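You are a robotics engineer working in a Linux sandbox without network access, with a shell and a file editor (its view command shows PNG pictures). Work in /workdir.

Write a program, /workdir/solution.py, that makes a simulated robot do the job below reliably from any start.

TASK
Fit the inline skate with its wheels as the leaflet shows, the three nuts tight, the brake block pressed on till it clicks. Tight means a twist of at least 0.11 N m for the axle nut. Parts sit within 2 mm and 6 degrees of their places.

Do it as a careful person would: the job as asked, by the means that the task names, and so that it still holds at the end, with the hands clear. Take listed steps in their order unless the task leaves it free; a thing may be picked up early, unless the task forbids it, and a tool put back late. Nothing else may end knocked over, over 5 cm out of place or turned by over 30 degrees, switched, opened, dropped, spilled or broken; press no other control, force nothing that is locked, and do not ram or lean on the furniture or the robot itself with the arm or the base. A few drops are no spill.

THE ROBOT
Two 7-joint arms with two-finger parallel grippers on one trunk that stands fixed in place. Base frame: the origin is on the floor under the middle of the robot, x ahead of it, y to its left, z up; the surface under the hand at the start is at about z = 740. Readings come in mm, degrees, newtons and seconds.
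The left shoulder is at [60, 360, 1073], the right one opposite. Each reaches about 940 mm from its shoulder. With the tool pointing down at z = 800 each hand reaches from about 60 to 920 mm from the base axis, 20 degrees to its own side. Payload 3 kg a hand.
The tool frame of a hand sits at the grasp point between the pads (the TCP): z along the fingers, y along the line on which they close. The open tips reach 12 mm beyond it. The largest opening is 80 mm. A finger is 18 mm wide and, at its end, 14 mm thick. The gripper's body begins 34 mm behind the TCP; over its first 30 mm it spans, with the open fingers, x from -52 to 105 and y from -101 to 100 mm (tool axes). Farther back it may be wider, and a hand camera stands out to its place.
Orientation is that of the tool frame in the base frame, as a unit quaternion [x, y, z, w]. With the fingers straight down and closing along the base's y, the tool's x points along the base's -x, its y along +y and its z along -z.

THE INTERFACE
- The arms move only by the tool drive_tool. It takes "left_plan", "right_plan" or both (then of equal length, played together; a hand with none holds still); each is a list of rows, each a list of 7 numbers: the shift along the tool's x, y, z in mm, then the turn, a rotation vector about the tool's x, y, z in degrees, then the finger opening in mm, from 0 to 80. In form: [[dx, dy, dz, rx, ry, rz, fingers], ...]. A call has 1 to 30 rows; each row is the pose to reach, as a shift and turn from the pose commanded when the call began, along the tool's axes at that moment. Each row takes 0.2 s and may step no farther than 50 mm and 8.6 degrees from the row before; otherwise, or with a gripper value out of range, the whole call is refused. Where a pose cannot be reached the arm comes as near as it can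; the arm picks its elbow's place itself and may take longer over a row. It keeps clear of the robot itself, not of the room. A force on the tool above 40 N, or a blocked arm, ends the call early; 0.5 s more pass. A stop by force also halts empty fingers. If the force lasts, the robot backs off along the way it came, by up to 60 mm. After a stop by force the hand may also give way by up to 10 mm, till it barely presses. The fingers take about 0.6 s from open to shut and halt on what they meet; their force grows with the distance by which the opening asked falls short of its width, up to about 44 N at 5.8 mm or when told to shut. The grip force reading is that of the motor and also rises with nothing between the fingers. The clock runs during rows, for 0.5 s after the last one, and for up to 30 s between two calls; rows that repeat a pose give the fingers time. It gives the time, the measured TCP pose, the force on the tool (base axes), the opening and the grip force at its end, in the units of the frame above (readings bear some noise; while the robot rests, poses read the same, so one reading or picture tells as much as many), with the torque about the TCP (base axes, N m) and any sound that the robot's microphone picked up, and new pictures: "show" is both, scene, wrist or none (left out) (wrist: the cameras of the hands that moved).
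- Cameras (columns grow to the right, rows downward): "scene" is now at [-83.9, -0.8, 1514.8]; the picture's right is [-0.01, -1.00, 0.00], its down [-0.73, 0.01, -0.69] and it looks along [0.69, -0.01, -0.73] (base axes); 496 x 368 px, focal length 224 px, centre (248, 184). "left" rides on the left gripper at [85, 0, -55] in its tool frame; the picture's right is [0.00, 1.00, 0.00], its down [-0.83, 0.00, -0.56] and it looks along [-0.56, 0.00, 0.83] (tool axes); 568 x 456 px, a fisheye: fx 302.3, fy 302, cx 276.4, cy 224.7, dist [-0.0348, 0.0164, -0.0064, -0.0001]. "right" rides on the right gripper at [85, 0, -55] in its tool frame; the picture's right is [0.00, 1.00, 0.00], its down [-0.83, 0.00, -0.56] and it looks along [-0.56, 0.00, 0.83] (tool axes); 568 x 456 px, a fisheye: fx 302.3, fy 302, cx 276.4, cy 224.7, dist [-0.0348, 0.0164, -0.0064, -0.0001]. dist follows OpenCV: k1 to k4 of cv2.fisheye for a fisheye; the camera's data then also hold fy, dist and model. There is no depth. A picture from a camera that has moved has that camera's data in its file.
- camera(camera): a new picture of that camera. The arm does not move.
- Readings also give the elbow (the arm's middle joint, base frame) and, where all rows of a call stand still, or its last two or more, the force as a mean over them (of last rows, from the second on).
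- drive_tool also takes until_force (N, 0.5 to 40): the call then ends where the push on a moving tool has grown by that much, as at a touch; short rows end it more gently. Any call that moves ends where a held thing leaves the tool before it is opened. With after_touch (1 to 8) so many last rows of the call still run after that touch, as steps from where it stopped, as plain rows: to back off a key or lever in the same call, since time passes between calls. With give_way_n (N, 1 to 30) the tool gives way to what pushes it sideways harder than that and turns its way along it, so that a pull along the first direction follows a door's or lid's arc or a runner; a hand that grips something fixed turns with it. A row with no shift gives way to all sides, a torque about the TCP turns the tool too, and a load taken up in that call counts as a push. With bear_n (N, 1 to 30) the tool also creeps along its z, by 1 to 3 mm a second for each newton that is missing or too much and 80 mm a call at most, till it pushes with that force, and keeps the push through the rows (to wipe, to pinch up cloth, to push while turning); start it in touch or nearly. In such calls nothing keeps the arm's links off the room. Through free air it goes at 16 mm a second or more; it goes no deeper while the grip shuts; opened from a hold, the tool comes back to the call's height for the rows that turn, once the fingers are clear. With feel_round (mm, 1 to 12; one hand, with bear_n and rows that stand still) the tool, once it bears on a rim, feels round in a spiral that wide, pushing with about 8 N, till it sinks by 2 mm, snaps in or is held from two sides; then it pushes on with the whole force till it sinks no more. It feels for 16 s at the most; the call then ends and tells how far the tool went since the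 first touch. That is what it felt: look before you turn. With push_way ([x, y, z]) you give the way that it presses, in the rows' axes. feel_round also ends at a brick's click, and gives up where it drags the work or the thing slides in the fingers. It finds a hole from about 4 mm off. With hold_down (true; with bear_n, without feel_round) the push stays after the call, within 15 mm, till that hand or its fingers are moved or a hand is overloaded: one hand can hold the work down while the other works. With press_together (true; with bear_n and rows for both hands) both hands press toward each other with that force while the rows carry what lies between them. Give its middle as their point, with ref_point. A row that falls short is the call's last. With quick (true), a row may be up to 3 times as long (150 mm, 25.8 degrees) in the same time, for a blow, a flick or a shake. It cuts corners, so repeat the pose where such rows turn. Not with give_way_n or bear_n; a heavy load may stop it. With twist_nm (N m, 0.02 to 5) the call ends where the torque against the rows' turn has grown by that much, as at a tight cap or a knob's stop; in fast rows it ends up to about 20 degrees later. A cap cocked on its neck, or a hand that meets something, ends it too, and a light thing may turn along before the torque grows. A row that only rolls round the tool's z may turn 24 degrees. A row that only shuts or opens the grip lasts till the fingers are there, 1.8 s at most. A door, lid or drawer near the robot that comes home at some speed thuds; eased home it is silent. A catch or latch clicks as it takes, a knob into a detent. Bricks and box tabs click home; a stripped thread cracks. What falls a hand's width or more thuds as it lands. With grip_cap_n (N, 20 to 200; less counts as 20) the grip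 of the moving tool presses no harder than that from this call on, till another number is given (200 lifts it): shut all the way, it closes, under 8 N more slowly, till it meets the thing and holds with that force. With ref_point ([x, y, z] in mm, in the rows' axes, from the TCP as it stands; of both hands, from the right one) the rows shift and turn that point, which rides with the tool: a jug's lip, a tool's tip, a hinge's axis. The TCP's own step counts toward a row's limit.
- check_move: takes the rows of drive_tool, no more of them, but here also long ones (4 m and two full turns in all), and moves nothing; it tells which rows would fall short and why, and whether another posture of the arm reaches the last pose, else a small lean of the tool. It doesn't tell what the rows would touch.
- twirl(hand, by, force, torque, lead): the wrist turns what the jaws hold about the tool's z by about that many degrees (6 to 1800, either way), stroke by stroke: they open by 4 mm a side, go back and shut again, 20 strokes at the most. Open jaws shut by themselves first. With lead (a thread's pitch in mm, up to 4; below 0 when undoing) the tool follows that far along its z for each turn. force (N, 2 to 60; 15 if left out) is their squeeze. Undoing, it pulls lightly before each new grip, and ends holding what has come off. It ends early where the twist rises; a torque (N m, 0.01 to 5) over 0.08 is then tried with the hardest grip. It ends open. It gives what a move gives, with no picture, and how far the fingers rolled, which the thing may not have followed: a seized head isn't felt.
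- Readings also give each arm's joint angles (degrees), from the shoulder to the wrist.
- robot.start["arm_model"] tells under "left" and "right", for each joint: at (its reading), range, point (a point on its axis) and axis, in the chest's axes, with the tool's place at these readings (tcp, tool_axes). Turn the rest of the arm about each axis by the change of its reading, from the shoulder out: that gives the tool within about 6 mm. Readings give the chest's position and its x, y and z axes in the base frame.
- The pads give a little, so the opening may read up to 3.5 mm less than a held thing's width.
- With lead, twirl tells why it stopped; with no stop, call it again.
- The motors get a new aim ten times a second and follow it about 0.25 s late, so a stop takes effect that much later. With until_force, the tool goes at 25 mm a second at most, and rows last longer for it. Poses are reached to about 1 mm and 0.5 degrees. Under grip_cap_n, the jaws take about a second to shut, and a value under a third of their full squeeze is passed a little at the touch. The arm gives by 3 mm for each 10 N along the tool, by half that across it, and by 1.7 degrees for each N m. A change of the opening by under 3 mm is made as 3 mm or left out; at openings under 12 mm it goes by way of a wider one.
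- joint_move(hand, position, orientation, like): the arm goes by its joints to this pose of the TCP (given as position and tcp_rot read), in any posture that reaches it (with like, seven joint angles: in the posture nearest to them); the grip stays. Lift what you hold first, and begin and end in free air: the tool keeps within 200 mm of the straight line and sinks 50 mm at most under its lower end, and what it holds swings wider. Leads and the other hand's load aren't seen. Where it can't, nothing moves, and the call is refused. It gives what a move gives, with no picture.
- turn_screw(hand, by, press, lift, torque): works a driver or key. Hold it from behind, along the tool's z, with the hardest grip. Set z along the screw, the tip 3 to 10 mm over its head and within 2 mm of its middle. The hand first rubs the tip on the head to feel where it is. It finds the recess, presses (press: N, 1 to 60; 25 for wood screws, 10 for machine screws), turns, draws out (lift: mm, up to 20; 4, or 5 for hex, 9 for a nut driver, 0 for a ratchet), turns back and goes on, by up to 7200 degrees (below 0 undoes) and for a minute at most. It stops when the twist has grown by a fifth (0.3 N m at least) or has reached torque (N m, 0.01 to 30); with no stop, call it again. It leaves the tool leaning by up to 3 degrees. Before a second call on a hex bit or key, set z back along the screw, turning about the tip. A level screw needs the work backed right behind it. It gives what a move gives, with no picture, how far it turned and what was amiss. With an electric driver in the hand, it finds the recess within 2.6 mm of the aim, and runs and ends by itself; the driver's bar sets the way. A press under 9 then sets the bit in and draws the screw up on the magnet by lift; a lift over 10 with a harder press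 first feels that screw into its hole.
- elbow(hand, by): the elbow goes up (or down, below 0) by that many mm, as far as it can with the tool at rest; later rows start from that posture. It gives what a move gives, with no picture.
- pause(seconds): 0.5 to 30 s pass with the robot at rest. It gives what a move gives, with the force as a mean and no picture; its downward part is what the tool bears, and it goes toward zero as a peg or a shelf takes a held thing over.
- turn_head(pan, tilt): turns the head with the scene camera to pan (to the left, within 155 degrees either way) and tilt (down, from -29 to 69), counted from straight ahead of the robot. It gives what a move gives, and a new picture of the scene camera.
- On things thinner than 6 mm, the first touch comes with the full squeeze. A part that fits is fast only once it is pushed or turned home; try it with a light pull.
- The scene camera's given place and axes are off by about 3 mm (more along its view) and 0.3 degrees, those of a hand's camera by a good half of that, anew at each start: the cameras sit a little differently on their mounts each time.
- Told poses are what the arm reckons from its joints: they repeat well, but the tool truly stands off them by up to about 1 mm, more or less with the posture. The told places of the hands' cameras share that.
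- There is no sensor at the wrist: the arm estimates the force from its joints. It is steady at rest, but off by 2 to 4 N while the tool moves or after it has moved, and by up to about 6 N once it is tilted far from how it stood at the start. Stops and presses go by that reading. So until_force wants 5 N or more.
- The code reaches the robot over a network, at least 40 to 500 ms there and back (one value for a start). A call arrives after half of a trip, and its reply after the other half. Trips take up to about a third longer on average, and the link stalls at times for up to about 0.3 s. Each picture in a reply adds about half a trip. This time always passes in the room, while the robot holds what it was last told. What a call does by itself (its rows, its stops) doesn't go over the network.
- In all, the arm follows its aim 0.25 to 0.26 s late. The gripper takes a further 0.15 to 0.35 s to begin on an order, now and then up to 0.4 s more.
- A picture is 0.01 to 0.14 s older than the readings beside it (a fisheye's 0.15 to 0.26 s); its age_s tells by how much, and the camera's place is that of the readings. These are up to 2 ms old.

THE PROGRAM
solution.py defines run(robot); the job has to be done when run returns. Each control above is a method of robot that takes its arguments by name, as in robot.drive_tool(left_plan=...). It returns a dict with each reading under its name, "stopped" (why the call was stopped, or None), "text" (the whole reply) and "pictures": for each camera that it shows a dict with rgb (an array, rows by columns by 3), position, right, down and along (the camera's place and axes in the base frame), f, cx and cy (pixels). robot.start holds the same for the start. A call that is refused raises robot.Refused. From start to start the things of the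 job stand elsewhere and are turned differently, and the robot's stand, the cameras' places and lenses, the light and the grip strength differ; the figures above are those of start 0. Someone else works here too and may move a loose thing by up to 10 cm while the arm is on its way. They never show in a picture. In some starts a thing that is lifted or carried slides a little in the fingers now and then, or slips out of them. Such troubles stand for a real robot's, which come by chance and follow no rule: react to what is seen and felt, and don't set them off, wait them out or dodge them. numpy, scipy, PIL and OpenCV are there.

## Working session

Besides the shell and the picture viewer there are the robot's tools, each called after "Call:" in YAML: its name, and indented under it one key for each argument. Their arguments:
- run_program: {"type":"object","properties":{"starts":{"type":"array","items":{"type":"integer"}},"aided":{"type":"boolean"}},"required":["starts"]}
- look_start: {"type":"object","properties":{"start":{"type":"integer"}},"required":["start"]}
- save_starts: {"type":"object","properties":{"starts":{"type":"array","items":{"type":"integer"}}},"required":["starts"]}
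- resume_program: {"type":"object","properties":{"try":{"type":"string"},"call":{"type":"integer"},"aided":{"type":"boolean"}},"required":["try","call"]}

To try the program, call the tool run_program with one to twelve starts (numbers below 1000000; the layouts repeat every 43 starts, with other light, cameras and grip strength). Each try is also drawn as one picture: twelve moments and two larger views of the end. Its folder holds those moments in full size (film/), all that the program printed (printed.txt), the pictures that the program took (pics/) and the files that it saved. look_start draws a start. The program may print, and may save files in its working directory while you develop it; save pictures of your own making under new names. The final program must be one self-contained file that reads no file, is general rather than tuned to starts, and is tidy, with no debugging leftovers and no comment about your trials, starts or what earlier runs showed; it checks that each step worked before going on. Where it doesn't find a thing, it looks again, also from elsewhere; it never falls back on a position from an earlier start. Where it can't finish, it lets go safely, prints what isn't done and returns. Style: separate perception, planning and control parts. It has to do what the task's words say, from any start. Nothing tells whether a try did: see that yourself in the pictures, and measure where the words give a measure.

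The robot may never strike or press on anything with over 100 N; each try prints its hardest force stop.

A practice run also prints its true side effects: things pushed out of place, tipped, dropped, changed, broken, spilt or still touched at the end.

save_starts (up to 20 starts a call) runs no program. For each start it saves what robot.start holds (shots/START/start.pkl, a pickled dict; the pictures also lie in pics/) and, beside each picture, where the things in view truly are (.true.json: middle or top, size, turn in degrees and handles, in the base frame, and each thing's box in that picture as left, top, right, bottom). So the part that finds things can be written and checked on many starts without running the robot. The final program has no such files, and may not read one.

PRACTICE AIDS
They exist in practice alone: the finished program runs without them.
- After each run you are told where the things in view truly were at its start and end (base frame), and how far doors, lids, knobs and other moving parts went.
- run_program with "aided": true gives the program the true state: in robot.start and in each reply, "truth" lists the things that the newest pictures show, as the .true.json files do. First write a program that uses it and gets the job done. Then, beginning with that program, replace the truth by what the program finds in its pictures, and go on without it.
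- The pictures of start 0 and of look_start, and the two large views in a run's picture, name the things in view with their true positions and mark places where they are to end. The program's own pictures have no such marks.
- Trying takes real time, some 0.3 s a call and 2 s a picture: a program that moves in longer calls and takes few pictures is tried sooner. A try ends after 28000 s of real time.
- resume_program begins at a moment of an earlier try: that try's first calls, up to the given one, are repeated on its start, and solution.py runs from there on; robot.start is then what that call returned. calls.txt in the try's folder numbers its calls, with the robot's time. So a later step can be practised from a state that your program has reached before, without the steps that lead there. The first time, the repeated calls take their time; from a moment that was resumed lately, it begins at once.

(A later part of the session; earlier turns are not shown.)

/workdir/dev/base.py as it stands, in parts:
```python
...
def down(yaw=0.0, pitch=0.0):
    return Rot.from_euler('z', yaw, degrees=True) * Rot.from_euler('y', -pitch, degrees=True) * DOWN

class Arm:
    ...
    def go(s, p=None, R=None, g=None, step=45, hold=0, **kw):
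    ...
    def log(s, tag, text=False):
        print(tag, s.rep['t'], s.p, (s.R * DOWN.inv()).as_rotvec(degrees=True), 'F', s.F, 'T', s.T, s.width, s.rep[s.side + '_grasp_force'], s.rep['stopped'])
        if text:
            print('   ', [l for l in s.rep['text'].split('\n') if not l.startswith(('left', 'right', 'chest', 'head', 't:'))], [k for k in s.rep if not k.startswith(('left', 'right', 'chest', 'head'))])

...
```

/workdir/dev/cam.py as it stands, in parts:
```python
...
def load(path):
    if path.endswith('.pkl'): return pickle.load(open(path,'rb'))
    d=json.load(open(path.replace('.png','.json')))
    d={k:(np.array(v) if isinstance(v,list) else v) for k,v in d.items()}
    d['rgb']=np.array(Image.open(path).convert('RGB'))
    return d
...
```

View /tmp/m.png

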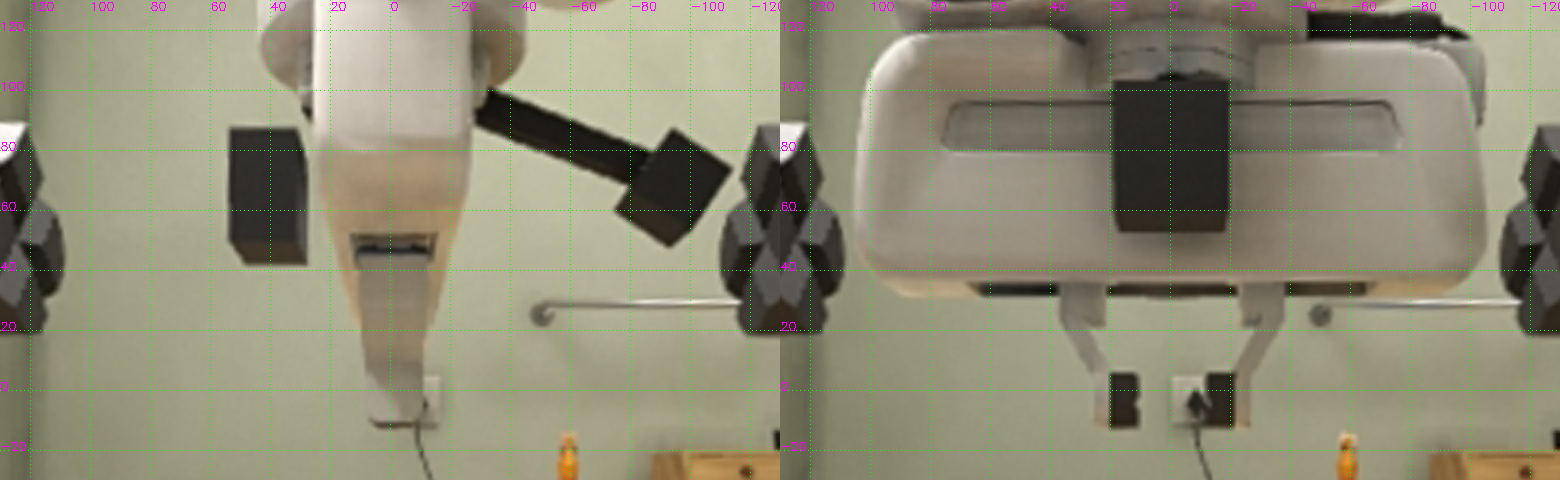

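```bash
cd /workdir; python - <<'EOF'
import pickle,numpy as np
for n in range(0,20,2):
    s=pickle.load(open(f'shots/{n}/start.pkl','rb')); print(n,s['left_position'],s['right_position'],s['left_tcp_rot'],s['right_tcp_rot'],s['chest position'],s['left_grip_width'])
EOF
cat dev/base.py > solution.py; cat >> solution.py <<'EOF'

def slack(side, p, R):
    sh = np.array([60, 360 if side == 'left' else -360, 1073.]); a = R.apply([0, 0, -1.])
    v = np.array(p) + 207 * a - sh; al = v @ a
    return 719.4 - np.hypot(al, np.linalg.norm(v - al * a) - 88)
def snap(a, name):
    rep = a.r.camera(camera=a.side); p = rep['pictures'][a.side]
    tr = [t for t in rep['truth'] if 'centre' in t]
    pickle.dump(dict(p, tcp=a.p, quat=a.R.as_quat(), width=a.width, truth=tr), open(name + '.pkl', 'wb'))
    return tr
def near(tr, name, p):
    c = [t for t in tr if t['name'] == name]
    return min(c, key=lambda t: np.linalg.norm(np.array(t['centre'][:2]) - p[:2])) if c else None
def reach(a, p, R):
    p = np.array(p, float)
    while slack(a.side, p, R) < 8: p[0] -= 5
    return p
def look(a, tag, name, p, top, g, R=None):
    R = R or down()
    a.go(reach(a, [p[0] + 70, p[1], top + 65], R), R, g=g, hold=1); tr = snap(a, tag + '_above')
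    t = near(tr, name, p)
    if t: p = np.array(t['centre'])
    a.go(reach(a, [p[0], p[1], top + 36], R), hold=1); tr = snap(a, tag + '_pre')
    t = near(tr, name, p)
    if t: p = np.array(t['centre'])
    return p, t
def take(a, tag, name, p, z, touch=False):
    if touch:
        a.go([p[0], p[1], z + 6]); a.go([p[0], p[1], z - 3], step=3, until_force=5); a.log(tag + ' touch')
    else:
        a.go([p[0], p[1], z], step=15, hold=1)
    a.go(g=0, hold=1); a.log(tag + ' grip'); snap(a, tag + '_grip'); zz = a.p[2]
    a.go(a.cp + [0, 0, 15], step=8); a.go(a.cp + [0, 0, 25], hold=1); t = near(snap(a, tag + '_lift'), name, a.p)
    print(tag, 'in hand', t and (np.array(t['centre']) - a.p, t['tilt']), a.width)
    return zz
def hover(a, tag, name, A, low):
    a.go([*a.cp[:2], 878]); a.go([A[0] + 20, A[1], 878], hold=1); snap(a, tag + '_look')
    a.go([A[0], A[1], low], hold=1); t = near(snap(a, tag + '_low'), name, a.p)
    print(tag, 'over axle', t and (np.array(t['centre']) - a.p, t['tilt']), a.width)
    a.go([A[0], A[1], 878])
def put(a, tag, p, z, g):
    a.go([p[0], p[1], a.cp[2]]); a.go([p[0], p[1], z + 6]); a.go([p[0], p[1], z - 3], step=3, until_force=5); a.log(tag + ' put')
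    a.go(g=g, hold=1); a.go(a.cp + [0, 0, 45])
def run(robot):
    L, R = Arm(robot, 'left'), Arm(robot, 'right')
    b = [t for t in robot.start['truth'] if t['name'] == 'skate parts board'][0]
    P = np.r_[np.array(b['centre'][:2]) - [125, 0], 0]; print('P', P)
    R.go([600, -400, 980], down(0, -25), hold=1); snap(R, 'rs0')
    L.go([560, 220, 950], down(0, -25), hold=1); snap(L, 'ls0')
    C = P + [30, 250, 825]
    for k, yaw in enumerate((0, -55, 55)):
        L.go(C + Rot.from_euler('z', yaw, degrees=True).apply([30, 0, 0]), down(yaw), hold=1); snap(L, f'lc{k}')
    S = P + [-15, 150, 0]
    L.go(S + [0, 0, 820], down(), g=20); L.go(S + [0, 0, 770]); L.go(S + [0, 0, 760], step=3, until_force=5); L.log('ltouch')
    L.go(hold=4, bear_n=8); L.log('lbear'); L.go(S + [0, 0, 820])
    spots = [S, S + [45, 15, 0], S + [0, 25, 0]]
    for k, (tag, name, rel, top, z, w, ay) in enumerate((('washer', 'axle washer', (180, 215), 766, 774.5, 18, 70), ('spacer', 'bearing spacer', (120, 280), 770, 773.3, 13, -10), ('bearing', 'wheel bearing', (0, 215), 767, 773, 22, 70))):
        L.go([*L.cp[:2], 850])
        p, t = look(L, tag, name, P + [*rel, 0], top, w + 14)
        take(L, tag, name, p, z)
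        hover(L, tag, name, P + [100, ay, 0], 862)
        s = [S, S + [45, 15, 0], P + [0, 215, 0]][k]
        put(L, tag, s, 765 if k < 2 else z, w + 14)
        if k < 2:
            p, t = look(L, tag + 'f', name, s, top - 8 - 4 * (k == 0), w + 14); print(t)
            take(L, tag + 'f', name, p, 764.5, touch=True)
            put(L, tag, p, 765, w + 14)
    L.go([*L.cp[:2], 880])
    for k, (dx, dy) in enumerate(((40, 70), (10, 20), (60, -20))):
        L.go(reach(L, P + [100 + dx, dy, 875], down()), g=80, hold=1); snap(L, f'la{k}')
    L.go([500, 380, 950])
    seen = {}
    for k, dx in enumerate((110, 230)):
        R.go(reach(R, P + [dx, -300, 920], down(0, -20)), down(0, -20), hold=1)
        for t in snap(R, f'rs{k + 1}'):
            if t['name'] in ('skate wheel', 'axle nut', 'brake block'): seen[t['name'], tuple(t['centre'])] = t
    for t in seen.values(): print(t['name'], t['centre'], np.array(t['centre']) - P, t['tilt'], 'dist', np.hypot(t['centre'][0] - 60, t['centre'][1] + 360).round())
    C = P + [0, -60, 830]
    R.go(C + [0, 0, 60], down())
    for k, yaw in enumerate((0, 90, -40)):
        R.go(C + Rot.from_euler('z', yaw, degrees=True).apply([30, 0, 0]) + [0, 0, 15], down(yaw), hold=1); snap(R, f'rc{k}')
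    S = P + [-15, -150, 0]
    R.go([*R.cp[:2], 880])
    for k, (dx, dy) in enumerate(((40, -90), (10, -40), (60, 30))):
        R.go(reach(R, P + [100 + dx, dy, 875], down()), down(), g=80, hold=1); snap(R, f'ra{k}')
    done = set()
    for k, t in enumerate(seen.values()):
        name = t['name']; h, up, w, A = {'skate wheel': (11.5, 5.5, 60, (100, -10)), 'axle nut': (8, 10, 22, (100, -90)), 'brake block': (12.5, 10, 34, (97, 128))}[name]
        p = np.array(t['centre']); tag = name.split()[1] + str(k)
        R.go([*R.cp[:2], 880]); R.go(reach(R, [p[0], p[1], 880], down()))
        p, t = look(R, tag, name, p, p[2] + h, w + 14)
        if name in done or t is None or t['tilt'] > 3 or slack('right', p, down()) < 8 or slack('right', P + [*A, 860], down()) < 8: continue
        done.add(name)
        z = take(R, tag, name, p, p[2] + up)
        hover(R, tag, name, P + [*A, 0], 865)
        put(R, tag, p, z, w + 14)
    R.go([*R.cp[:2], 880])
    Rp = Rot.from_euler('y', -7, degrees=True) * down(90)
    R.go(P + [0, 0, 880], Rp, g=46); R.go(P + [0, 0, 805], hold=1); snap(R, 'plate_pre')
    z = take(R, 'plate', 'frame plate', P, 773.3)
    R.go(P + [0, 0, 865]); R.go(P + [100, -10, 862], hold=1); t = near(snap(R, 'plate_low'), 'frame plate', R.p); print(t, R.p)
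    R.go(P + [0, 0, 865]); put(R, 'plate', P, z, 46)
EOF
```

```text
0 [478.9, 264.9, 1130.0] [659.1, -176.7, 1074.7] [0.0, 1.0, 0.0, -0.001] [0.0, 1.0, 0.0, 0.0] [0.1, 0.2, 1073.0] 79.9
2 [534.1, 95.6, 1050.8] [493.9, -301.0, 1039.6] [0.003, 1.0, 0.0, -0.002] [0.0, 1.0, 0.0, 0.0] [-0.1, 0.1, 1073.1] 80.0
4 [580.7, 307.6, 1096.2] [566.2, -279.1, 1055.0] [0.0, 1.0, 0.0, 0.0] [0.0, 1.0, 0.0, 0.0] [-0.1, -0.1, 1073.0] 79.9
6 [503.6, 302.6, 1055.2] [638.1, -178.0, 1061.2] [0.001, 1.0, 0.001, -0.001] [0.0, 1.0, 0.0, 0.0] [0.0, -0.1, 1073.0] 79.9
8 [548.0, 238.3, 1137.2] [503.1, -240.7, 1047.5] [0.0, 1.0, 0.0, 0.0] [0.0, 1.0, 0.0, 0.0] [0.1, -0.0, 1073.0] 80.0
10 [653.2, 220.8, 1079.7] [522.7, -347.2, 1103.4] [0.0, 1.0, 0.0, 0.0] [0.0, 1.0, 0.0, 0.001] [-0.0, -0.2, 1073.0] 80.0
12 [531.7, 183.5, 1036.8] [576.1, -199.4, 1137.3] [-0.002, 1.0, -0.002, 0.0] [0.0, 1.0, 0.0, 0.0] [0.1, -0.0, 1073.2] 80.1
14 [630.0, 107.3, 1051.2] [551.3, -349.4, 1104.8] [0.0, 1.0, 0.0, 0.0] [-0.003, 1.0, 0.0, 0.0] [0.0, 0.0, 1073.0] 79.9
16 [546.1, 305.7, 1119.9] [578.0, -168.9, 1045.6] [0.0, 1.0, 0.0, 0.0] [0.0, 1.0, 0.0, 0.0] [-0.1, -0.1, 1073.0] 79.9
18 [522.2, 338.9, 1038.4] [601.3, -169.2, 1129.5] [0.0, 1.0, 0.0, 0.0] [0.0, 1.0, 0.0, 0.0] [-0.0, 0.1, 1073.2] 80.0
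```

Call:
run_program:
  starts: [1,4,7,10,11,15]
  aided: true

```text
start 1: the program crashed; ended at 0 s after 0 calls; force stops 0; side effects: none; picture: runs/019_start1/film.png
truly, at the start (base frame, mm): wheel bearing middle [495.0, 225.0, 763.0], turned -90.0 degrees; wheel bearing middle [555.0, 225.0, 763.0], turned -90.0 degrees; bearing spacer middle [615.0, 225.0, 765.0], turned -90.0 degrees; skate wheel middle [459.0, -184.0, 764.0], turned 155.0 degrees; axle washer middle [675.0, 225.0, 765.0], turned -90.0 degrees; wheel bearing middle [495.0, 290.0, 763.0], turned -90.0 degrees; wheel bearing middle [555.0, 290.0, 763.0], turned -90.0 degrees; bearing spacer middle [615.0, 290.0, 765.0], turned -90.0 degrees; skate wheel middle [588.0, -302.0, 764.0], turned 110.0 degrees; axle washer middle [675.0, 290.0, 765.0], turned -90.0 degrees; wheel bearing middle [495.0, 355.0, 763.0], turned -90.0 degrees; wheel bearing middle [555.0, 355.0, 763.0], turned -90.0 degrees; bearing spacer middle [615.0, 355.0, 765.0], turned -90.0 degrees; skate wheel middle [548.0, -389.0, 764.0], turned 10.0 degrees; axle washer middle [675.0, 355.0, 765.0], turned -90.0 degrees; frame plate middle [495.0, 10.0, 764.0], turned -90.0 degrees
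truly, at the end (base frame, mm): wheel bearing middle [495.0, 225.0, 763.0], turned -90.0 degrees; wheel bearing middle [555.0, 225.0, 763.0], turned -90.0 degrees; bearing spacer middle [615.0, 225.0, 765.0], turned -90.0 degrees; skate wheel middle [459.0, -184.0, 764.0], turned 155.0 degrees; axle washer middle [675.0, 225.0, 765.0], turned -90.0 degrees; wheel bearing middle [495.0, 290.0, 763.0], turned -90.0 degrees; wheel bearing middle [555.0, 290.0, 763.0], turned -90.0 degrees; bearing spacer middle [615.0, 290.0, 765.0], turned -90.0 degrees; skate wheel middle [588.0, -302.0, 764.0], turned 110.0 degrees; axle washer middle [675.0, 290.0, 765.0], turned -90.0 degrees; wheel bearing middle [495.0, 355.0, 763.0], turned -90.0 degrees; wheel bearing middle [555.0, 355.0, 763.0], turned -90.0 degrees; bearing spacer middle [615.0, 355.0, 765.0], turned -90.0 degrees; skate wheel middle [548.0, -389.0, 764.0], turned 10.0 degrees; axle washer middle [675.0, 355.0, 765.0], turned -90.0 degrees; frame plate middle [495.0, 10.0, 764.0], turned -90.0 degrees
Traceback (most recent call last):
  File "solution.py", line 112, in run
    b = [t for t in robot.start['truth'] if t['name'] == 'skate parts board'][0]
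        ~~~~~~~~~~~~~~~~~~~~~~~~~~~~~~~~~~~~~~~~~~~~~~~~~~~~~~~~~~~~~~~~~~~~~^^^
IndexError: list index out of range

start 4: the program crashed; ended at 0 s after 0 calls; force stops 0; side effects: none; picture: runs/019_start4/film.png
truly, at the start (base frame, mm): wheel bearing middle [495.0, 175.0, 763.0], turned -90.0 degrees; wheel bearing middle [555.0, 175.0, 763.0], turned -90.0 degrees; bearing spacer middle [615.0, 175.0, 765.0], turned -90.0 degrees; skate wheel middle [441.0, -298.0, 760.0], turned -16.0 degrees; axle washer middle [675.0, 175.0, 765.0], turned -90.0 degrees; wheel bearing middle [495.0, 240.0, 763.0], turned -90.0 degrees; wheel bearing middle [555.0, 240.0, 763.0], turned -90.0 degrees; bearing spacer middle [615.0, 240.0, 765.0], turned -90.0 degrees; skate wheel middle [750.0, -275.0, 764.0], turned 36.0 degrees; axle washer middle [675.0, 240.0, 765.0], turned -90.0 degrees; wheel bearing middle [495.0, 305.0, 763.0], turned -90.0 degrees; wheel bearing middle [555.0, 305.0, 763.0], turned -90.0 degrees; bearing spacer middle [615.0, 305.0, 765.0], turned -90.0 degrees; skate wheel middle [717.0, -393.0, 764.0], turned 65.0 degrees; axle washer middle [675.0, 305.0, 765.0], turned -90.0 degrees; frame plate middle [495.0, -40.0, 764.0], turned -90.0 degrees
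truly, at the end (base frame, mm): wheel bearing middle [495.0, 175.0, 763.0], turned -90.0 degrees; wheel bearing middle [555.0, 175.0, 763.0], turned -90.0 degrees; bearing spacer middle [615.0, 175.0, 765.0], turned -90.0 degrees; skate wheel middle [441.0, -298.0, 760.0], turned -16.0 degrees; axle washer middle [675.0, 175.0, 765.0], turned -90.0 degrees; wheel bearing middle [495.0, 240.0, 763.0], turned -90.0 degrees; wheel bearing middle [555.0, 240.0, 763.0], turned -90.0 degrees; bearing spacer middle [615.0, 240.0, 765.0], turned -90.0 degrees; skate wheel middle [750.0, -275.0, 764.0], turned 36.0 degrees; axle washer middle [675.0, 240.0, 765.0], turned -90.0 degrees; wheel bearing middle [495.0, 305.0, 763.0], turned -90.0 degrees; wheel bearing middle [555.0, 305.0, 763.0], turned -90.0 degrees; bearing spacer middle [615.0, 305.0, 765.0], turned -90.0 degrees; skate wheel middle [717.0, -393.0, 764.0], turned 65.0 degrees; axle washer middle [675.0, 305.0, 765.0], turned -90.0 degrees; frame plate middle [495.0, -40.0, 764.0], turned -90.0 degrees
Traceback (most recent call last):
  File "solution.py", line 112, in run
    b = [t for t in robot.start['truth'] if t['name'] == 'skate parts board'][0]
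        ~~~~~~~~~~~~~~~~~~~~~~~~~~~~~~~~~~~~~~~~~~~~~~~~~~~~~~~~~~~~~~~~~~~~~^^^
IndexError: list index out of range

start 7: the program crashed; ended at 0 s after 0 calls; force stops 0; side effects: none; picture: runs/019_start7/film.png
truly, at the start (base frame, mm): wheel bearing middle [645.0, 175.0, 763.0], turned -90.0 degrees; wheel bearing middle [705.0, 175.0, 763.0], turned -90.0 degrees; bearing spacer middle [765.0, 175.0, 765.0], turned -90.0 degrees; skate wheel middle [771.0, -254.0, 764.0], turned 29.0 degrees; axle washer middle [825.0, 175.0, 765.0], turned -90.0 degrees; wheel bearing middle [645.0, 240.0, 763.0], turned -90.0 degrees; wheel bearing middle [705.0, 240.0, 763.0], turned -90.0 degrees; bearing spacer middle [765.0, 240.0, 765.0], turned -90.0 degrees; skate wheel middle [818.0, -345.0, 764.0], turned -85.0 degrees; axle washer middle [825.0, 240.0, 765.0], turned -90.0 degrees; wheel bearing middle [645.0, 305.0, 763.0], turned -90.0 degrees; wheel bearing middle [705.0, 305.0, 763.0], turned -90.0 degrees; bearing spacer middle [765.0, 305.0, 765.0], turned -90.0 degrees; skate wheel middle [805.0, -435.0, 764.0], turned -90.0 degrees; axle washer middle [825.0, 305.0, 765.0], turned -90.0 degrees; frame plate middle [645.0, -40.0, 764.0], turned -90.0 degrees
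truly, at the end (base frame, mm): wheel bearing middle [645.0, 175.0, 763.0], turned -90.0 degrees; wheel bearing middle [705.0, 175.0, 763.0], turned -90.0 degrees; bearing spacer middle [765.0, 175.0, 765.0], turned -90.0 degrees; skate wheel middle [771.0, -254.0, 764.0], turned 29.0 degrees; axle washer middle [825.0, 175.0, 765.0], turned -90.0 degrees; wheel bearing middle [645.0, 240.0, 763.0], turned -90.0 degrees; wheel bearing middle [705.0, 240.0, 763.0], turned -90.0 degrees; bearing spacer middle [765.0, 240.0, 765.0], turned -90.0 degrees; skate wheel middle [818.0, -345.0, 764.0], turned -85.0 degrees; axle washer middle [825.0, 240.0, 765.0], turned -90.0 degrees; wheel bearing middle [645.0, 305.0, 763.0], turned -90.0 degrees; wheel bearing middle [705.0, 305.0, 763.0], turned -90.0 degrees; bearing spacer middle [765.0, 305.0, 765.0], turned -90.0 degrees; skate wheel middle [805.0, -435.0, 764.0], turned -90.0 degrees; axle washer middle [825.0, 305.0, 765.0], turned -90.0 degrees; frame plate middle [645.0, -40.0, 764.0], turned -90.0 degrees
Traceback (most recent call last):
  File "solution.py", line 112, in run
    b = [t for t in robot.start['truth'] if t['name'] == 'skate parts board'][0]
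        ~~~~~~~~~~~~~~~~~~~~~~~~~~~~~~~~~~~~~~~~~~~~~~~~~~~~~~~~~~~~~~~~~~~~~^^^
IndexError: list index out of range

start 10: the program crashed; ended at 0 s after 0 calls; force stops 0; side effects: none; picture: runs/019_start10/film.png
truly, at the start (base frame, mm): wheel bearing middle [595.0, 125.0, 763.0], turned -90.0 degrees; wheel bearing middle [655.0, 125.0, 763.0], turned -90.0 degrees; bearing spacer middle [715.0, 125.0, 765.0], turned -90.0 degrees; skate wheel middle [874.0, -294.0, 764.0], turned 25.0 degrees; axle washer middle [775.0, 125.0, 765.0], turned -90.0 degrees; wheel bearing middle [595.0, 190.0, 763.0], turned -90.0 degrees; wheel bearing middle [655.0, 190.0, 763.0], turned -90.0 degrees; bearing spacer middle [715.0, 190.0, 765.0], turned -90.0 degrees; skate wheel middle [843.0, -424.0, 764.0], turned -140.0 degrees; axle washer middle [775.0, 190.0, 765.0], turned -90.0 degrees; wheel bearing middle [595.0, 255.0, 763.0], turned -90.0 degrees; wheel bearing middle [655.0, 255.0, 763.0], turned -90.0 degrees; bearing spacer middle [715.0, 255.0, 765.0], turned -90.0 degrees; skate wheel middle [690.0, -436.0, 764.0], turned -82.0 degrees; axle washer middle [775.0, 255.0, 765.0], turned -90.0 degrees; frame plate middle [595.0, -90.0, 764.0], turned -90.0 degrees
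truly, at the end (base frame, mm): wheel bearing middle [595.0, 125.0, 763.0], turned -90.0 degrees; wheel bearing middle [655.0, 125.0, 763.0], turned -90.0 degrees; bearing spacer middle [715.0, 125.0, 765.0], turned -90.0 degrees; skate wheel middle [874.0, -294.0, 764.0], turned 25.0 degrees; axle washer middle [775.0, 125.0, 765.0], turned -90.0 degrees; wheel bearing middle [595.0, 190.0, 763.0], turned -90.0 degrees; wheel bearing middle [655.0, 190.0, 763.0], turned -90.0 degrees; bearing spacer middle [715.0, 190.0, 765.0], turned -90.0 degrees; skate wheel middle [843.0, -424.0, 764.0], turned -140.0 degrees; axle washer middle [775.0, 190.0, 765.0], turned -90.0 degrees; wheel bearing middle [595.0, 255.0, 763.0], turned -90.0 degrees; wheel bearing middle [655.0, 255.0, 763.0], turned -90.0 degrees; bearing spacer middle [715.0, 255.0, 765.0], turned -90.0 degrees; skate wheel middle [690.0, -436.0, 764.0], turned -82.0 degrees; axle washer middle [775.0, 255.0, 765.0], turned -90.0 degrees; frame plate middle [595.0, -90.0, 764.0], turned -90.0 degrees
Traceback (most recent call last):
  File "solution.py", line 112, in run
    b = [t for t in robot.start['truth'] if t['name'] == 'skate parts board'][0]
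        ~~~~~~~~~~~~~~~~~~~~~~~~~~~~~~~~~~~~~~~~~~~~~~~~~~~~~~~~~~~~~~~~~~~~~^^^
IndexError: list index out of range

start 11: the program crashed; ended at 0 s after 0 calls; force stops 0; side effects: none; picture: runs/019_start11/film.png
truly, at the start (base frame, mm): wheel bearing middle [495.0, 125.0, 763.0], turned -90.0 degrees; wheel bearing middle [555.0, 125.0, 763.0], turned -90.0 degrees; bearing spacer middle [615.0, 125.0, 765.0], turned -90.0 degrees; skate wheel middle [778.0, -300.0, 764.0], turned 170.0 degrees; axle washer middle [675.0, 125.0, 765.0], turned -90.0 degrees; wheel bearing middle [495.0, 190.0, 763.0], turned -90.0 degrees; wheel bearing middle [555.0, 190.0, 763.0], turned -90.0 degrees; bearing spacer middle [615.0, 190.0, 765.0], turned -90.0 degrees; skate wheel middle [568.0, -337.0, 764.0], turned -11.0 degrees; axle washer middle [675.0, 190.0, 765.0], turned -90.0 degrees; wheel bearing middle [495.0, 255.0, 763.0], turned -90.0 degrees; wheel bearing middle [555.0, 255.0, 763.0], turned -90.0 degrees; bearing spacer middle [615.0, 255.0, 765.0], turned -90.0 degrees; skate wheel middle [593.0, -486.0, 764.0], turned -144.0 degrees; axle washer middle [675.0, 255.0, 765.0], turned -90.0 degrees; frame plate middle [495.0, -90.0, 764.0], turned -90.0 degrees
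truly, at the end (base frame, mm): wheel bearing middle [495.0, 125.0, 763.0], turned -90.0 degrees; wheel bearing middle [555.0, 125.0, 763.0], turned -90.0 degrees; bearing spacer middle [615.0, 125.0, 765.0], turned -90.0 degrees; skate wheel middle [778.0, -300.0, 764.0], turned 170.0 degrees; axle washer middle [675.0, 125.0, 765.0], turned -90.0 degrees; wheel bearing middle [495.0, 190.0, 763.0], turned -90.0 degrees; wheel bearing middle [555.0, 190.0, 763.0], turned -90.0 degrees; bearing spacer middle [615.0, 190.0, 765.0], turned -90.0 degrees; skate wheel middle [568.0, -337.0, 764.0], turned -11.0 degrees; axle washer middle [675.0, 190.0, 765.0], turned -90.0 degrees; wheel bearing middle [495.0, 255.0, 763.0], turned -90.0 degrees; wheel bearing middle [555.0, 255.0, 763.0], turned -90.0 degrees; bearing spacer middle [615.0, 255.0, 765.0], turned -90.0 degrees; skate wheel middle [593.0, -486.0, 764.0], turned -144.0 degrees; axle washer middle [675.0, 255.0, 765.0], turned -90.0 degrees; frame plate middle [495.0, -90.0, 764.0], turned -90.0 degrees
Traceback (most recent call last):
  File "solution.py", line 112, in run
    b = [t for t in robot.start['truth'] if t['name'] == 'skate parts board'][0]
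        ~~~~~~~~~~~~~~~~~~~~~~~~~~~~~~~~~~~~~~~~~~~~~~~~~~~~~~~~~~~~~~~~~~~~~^^^
IndexError: list index out of range

start 15: the program crashed; ended at 0 s after 0 calls; force stops 0; side effects: none; picture: runs/019_start15/film.png
truly, at the start (base frame, mm): wheel bearing middle [545.0, 175.0, 763.0], turned -90.0 degrees; wheel bearing middle [605.0, 175.0, 763.0], turned -90.0 degrees; bearing spacer middle [665.0, 175.0, 765.0], turned -90.0 degrees; skate wheel middle [804.0, -215.0, 764.0], turned 179.0 degrees; axle washer middle [725.0, 175.0, 765.0], turned -90.0 degrees; wheel bearing middle [545.0, 240.0, 763.0], turned -90.0 degrees; wheel bearing middle [605.0, 240.0, 763.0], turned -90.0 degrees; bearing spacer middle [665.0, 240.0, 765.0], turned -90.0 degrees; skate wheel middle [618.0, -285.0, 764.0], turned 10.0 degrees; axle washer middle [725.0, 240.0, 765.0], turned -90.0 degrees; wheel bearing middle [545.0, 305.0, 763.0], turned -90.0 degrees; wheel bearing middle [605.0, 305.0, 763.0], turned -90.0 degrees; bearing spacer middle [665.0, 305.0, 765.0], turned -90.0 degrees; skate wheel middle [535.0, -457.0, 764.0], turned -155.0 degrees; axle washer middle [725.0, 305.0, 765.0], turned -90.0 degrees; frame plate middle [545.0, -40.0, 764.0], turned -90.0 degrees
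truly, at the end (base frame, mm): wheel bearing middle [545.0, 175.0, 763.0], turned -90.0 degrees; wheel bearing middle [605.0, 175.0, 763.0], turned -90.0 degrees; bearing spacer middle [665.0, 175.0, 765.0], turned -90.0 degrees; skate wheel middle [804.0, -215.0, 764.0], turned 179.0 degrees; axle washer middle [725.0, 175.0, 765.0], turned -90.0 degrees; wheel bearing middle [545.0, 240.0, 763.0], turned -90.0 degrees; wheel bearing middle [605.0, 240.0, 763.0], turned -90.0 degrees; bearing spacer middle [665.0, 240.0, 765.0], turned -90.0 degrees; skate wheel middle [618.0, -285.0, 764.0], turned 10.0 degrees; axle washer middle [725.0, 240.0, 765.0], turned -90.0 degrees; wheel bearing middle [545.0, 305.0, 763.0], turned -90.0 degrees; wheel bearing middle [605.0, 305.0, 763.0], turned -90.0 degrees; bearing spacer middle [665.0, 305.0, 765.0], turned -90.0 degrees; skate wheel middle [535.0, -457.0, 764.0], turned -155.0 degrees; axle washer middle [725.0, 305.0, 765.0], turned -90.0 degrees; frame plate middle [545.0, -40.0, 764.0], turned -90.0 degrees
Traceback (most recent call last):
  File "solution.py", line 112, in run
    b = [t for t in robot.start['truth'] if t['name'] == 'skate parts board'][0]
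        ~~~~~~~~~~~~~~~~~~~~~~~~~~~~~~~~~~~~~~~~~~~~~~~~~~~~~~~~~~~~~~~~~~~~~^^^
IndexError: list index out of range
```

```bash
ls /workdir/runs
```

```text
002_start1
003_start0
005_start0
006_start0
007_start0
008_start0
009_start0
010_start0
011_start0
012_start0
013_start0
014_start0
015_start0
016_start0
017_start0
018_start0
019_start1
019_start10
019_start11
019_start15
019_start4
019_start7
```

```bash
cd /workdir; rm -rf runs/019_*; sed -i "s/if t\['name'\] == 'skate parts board'\]\[0\]/if t['name'] == 'frame plate'][0]/; s/np.array(b\['centre'\]\[:2\]) - \[125, 0\], 0/np.array(b['centre'][:2]), 0/" solution.py; grep -n "b = \[t\|P = np" solution.py
```

```text
112:    b = [t for t in robot.start['truth'] if t['name'] == 'frame plate'][0]
113:    P = np.r_[np.array(b['centre'][:2]), 0]; print('P', P)
```

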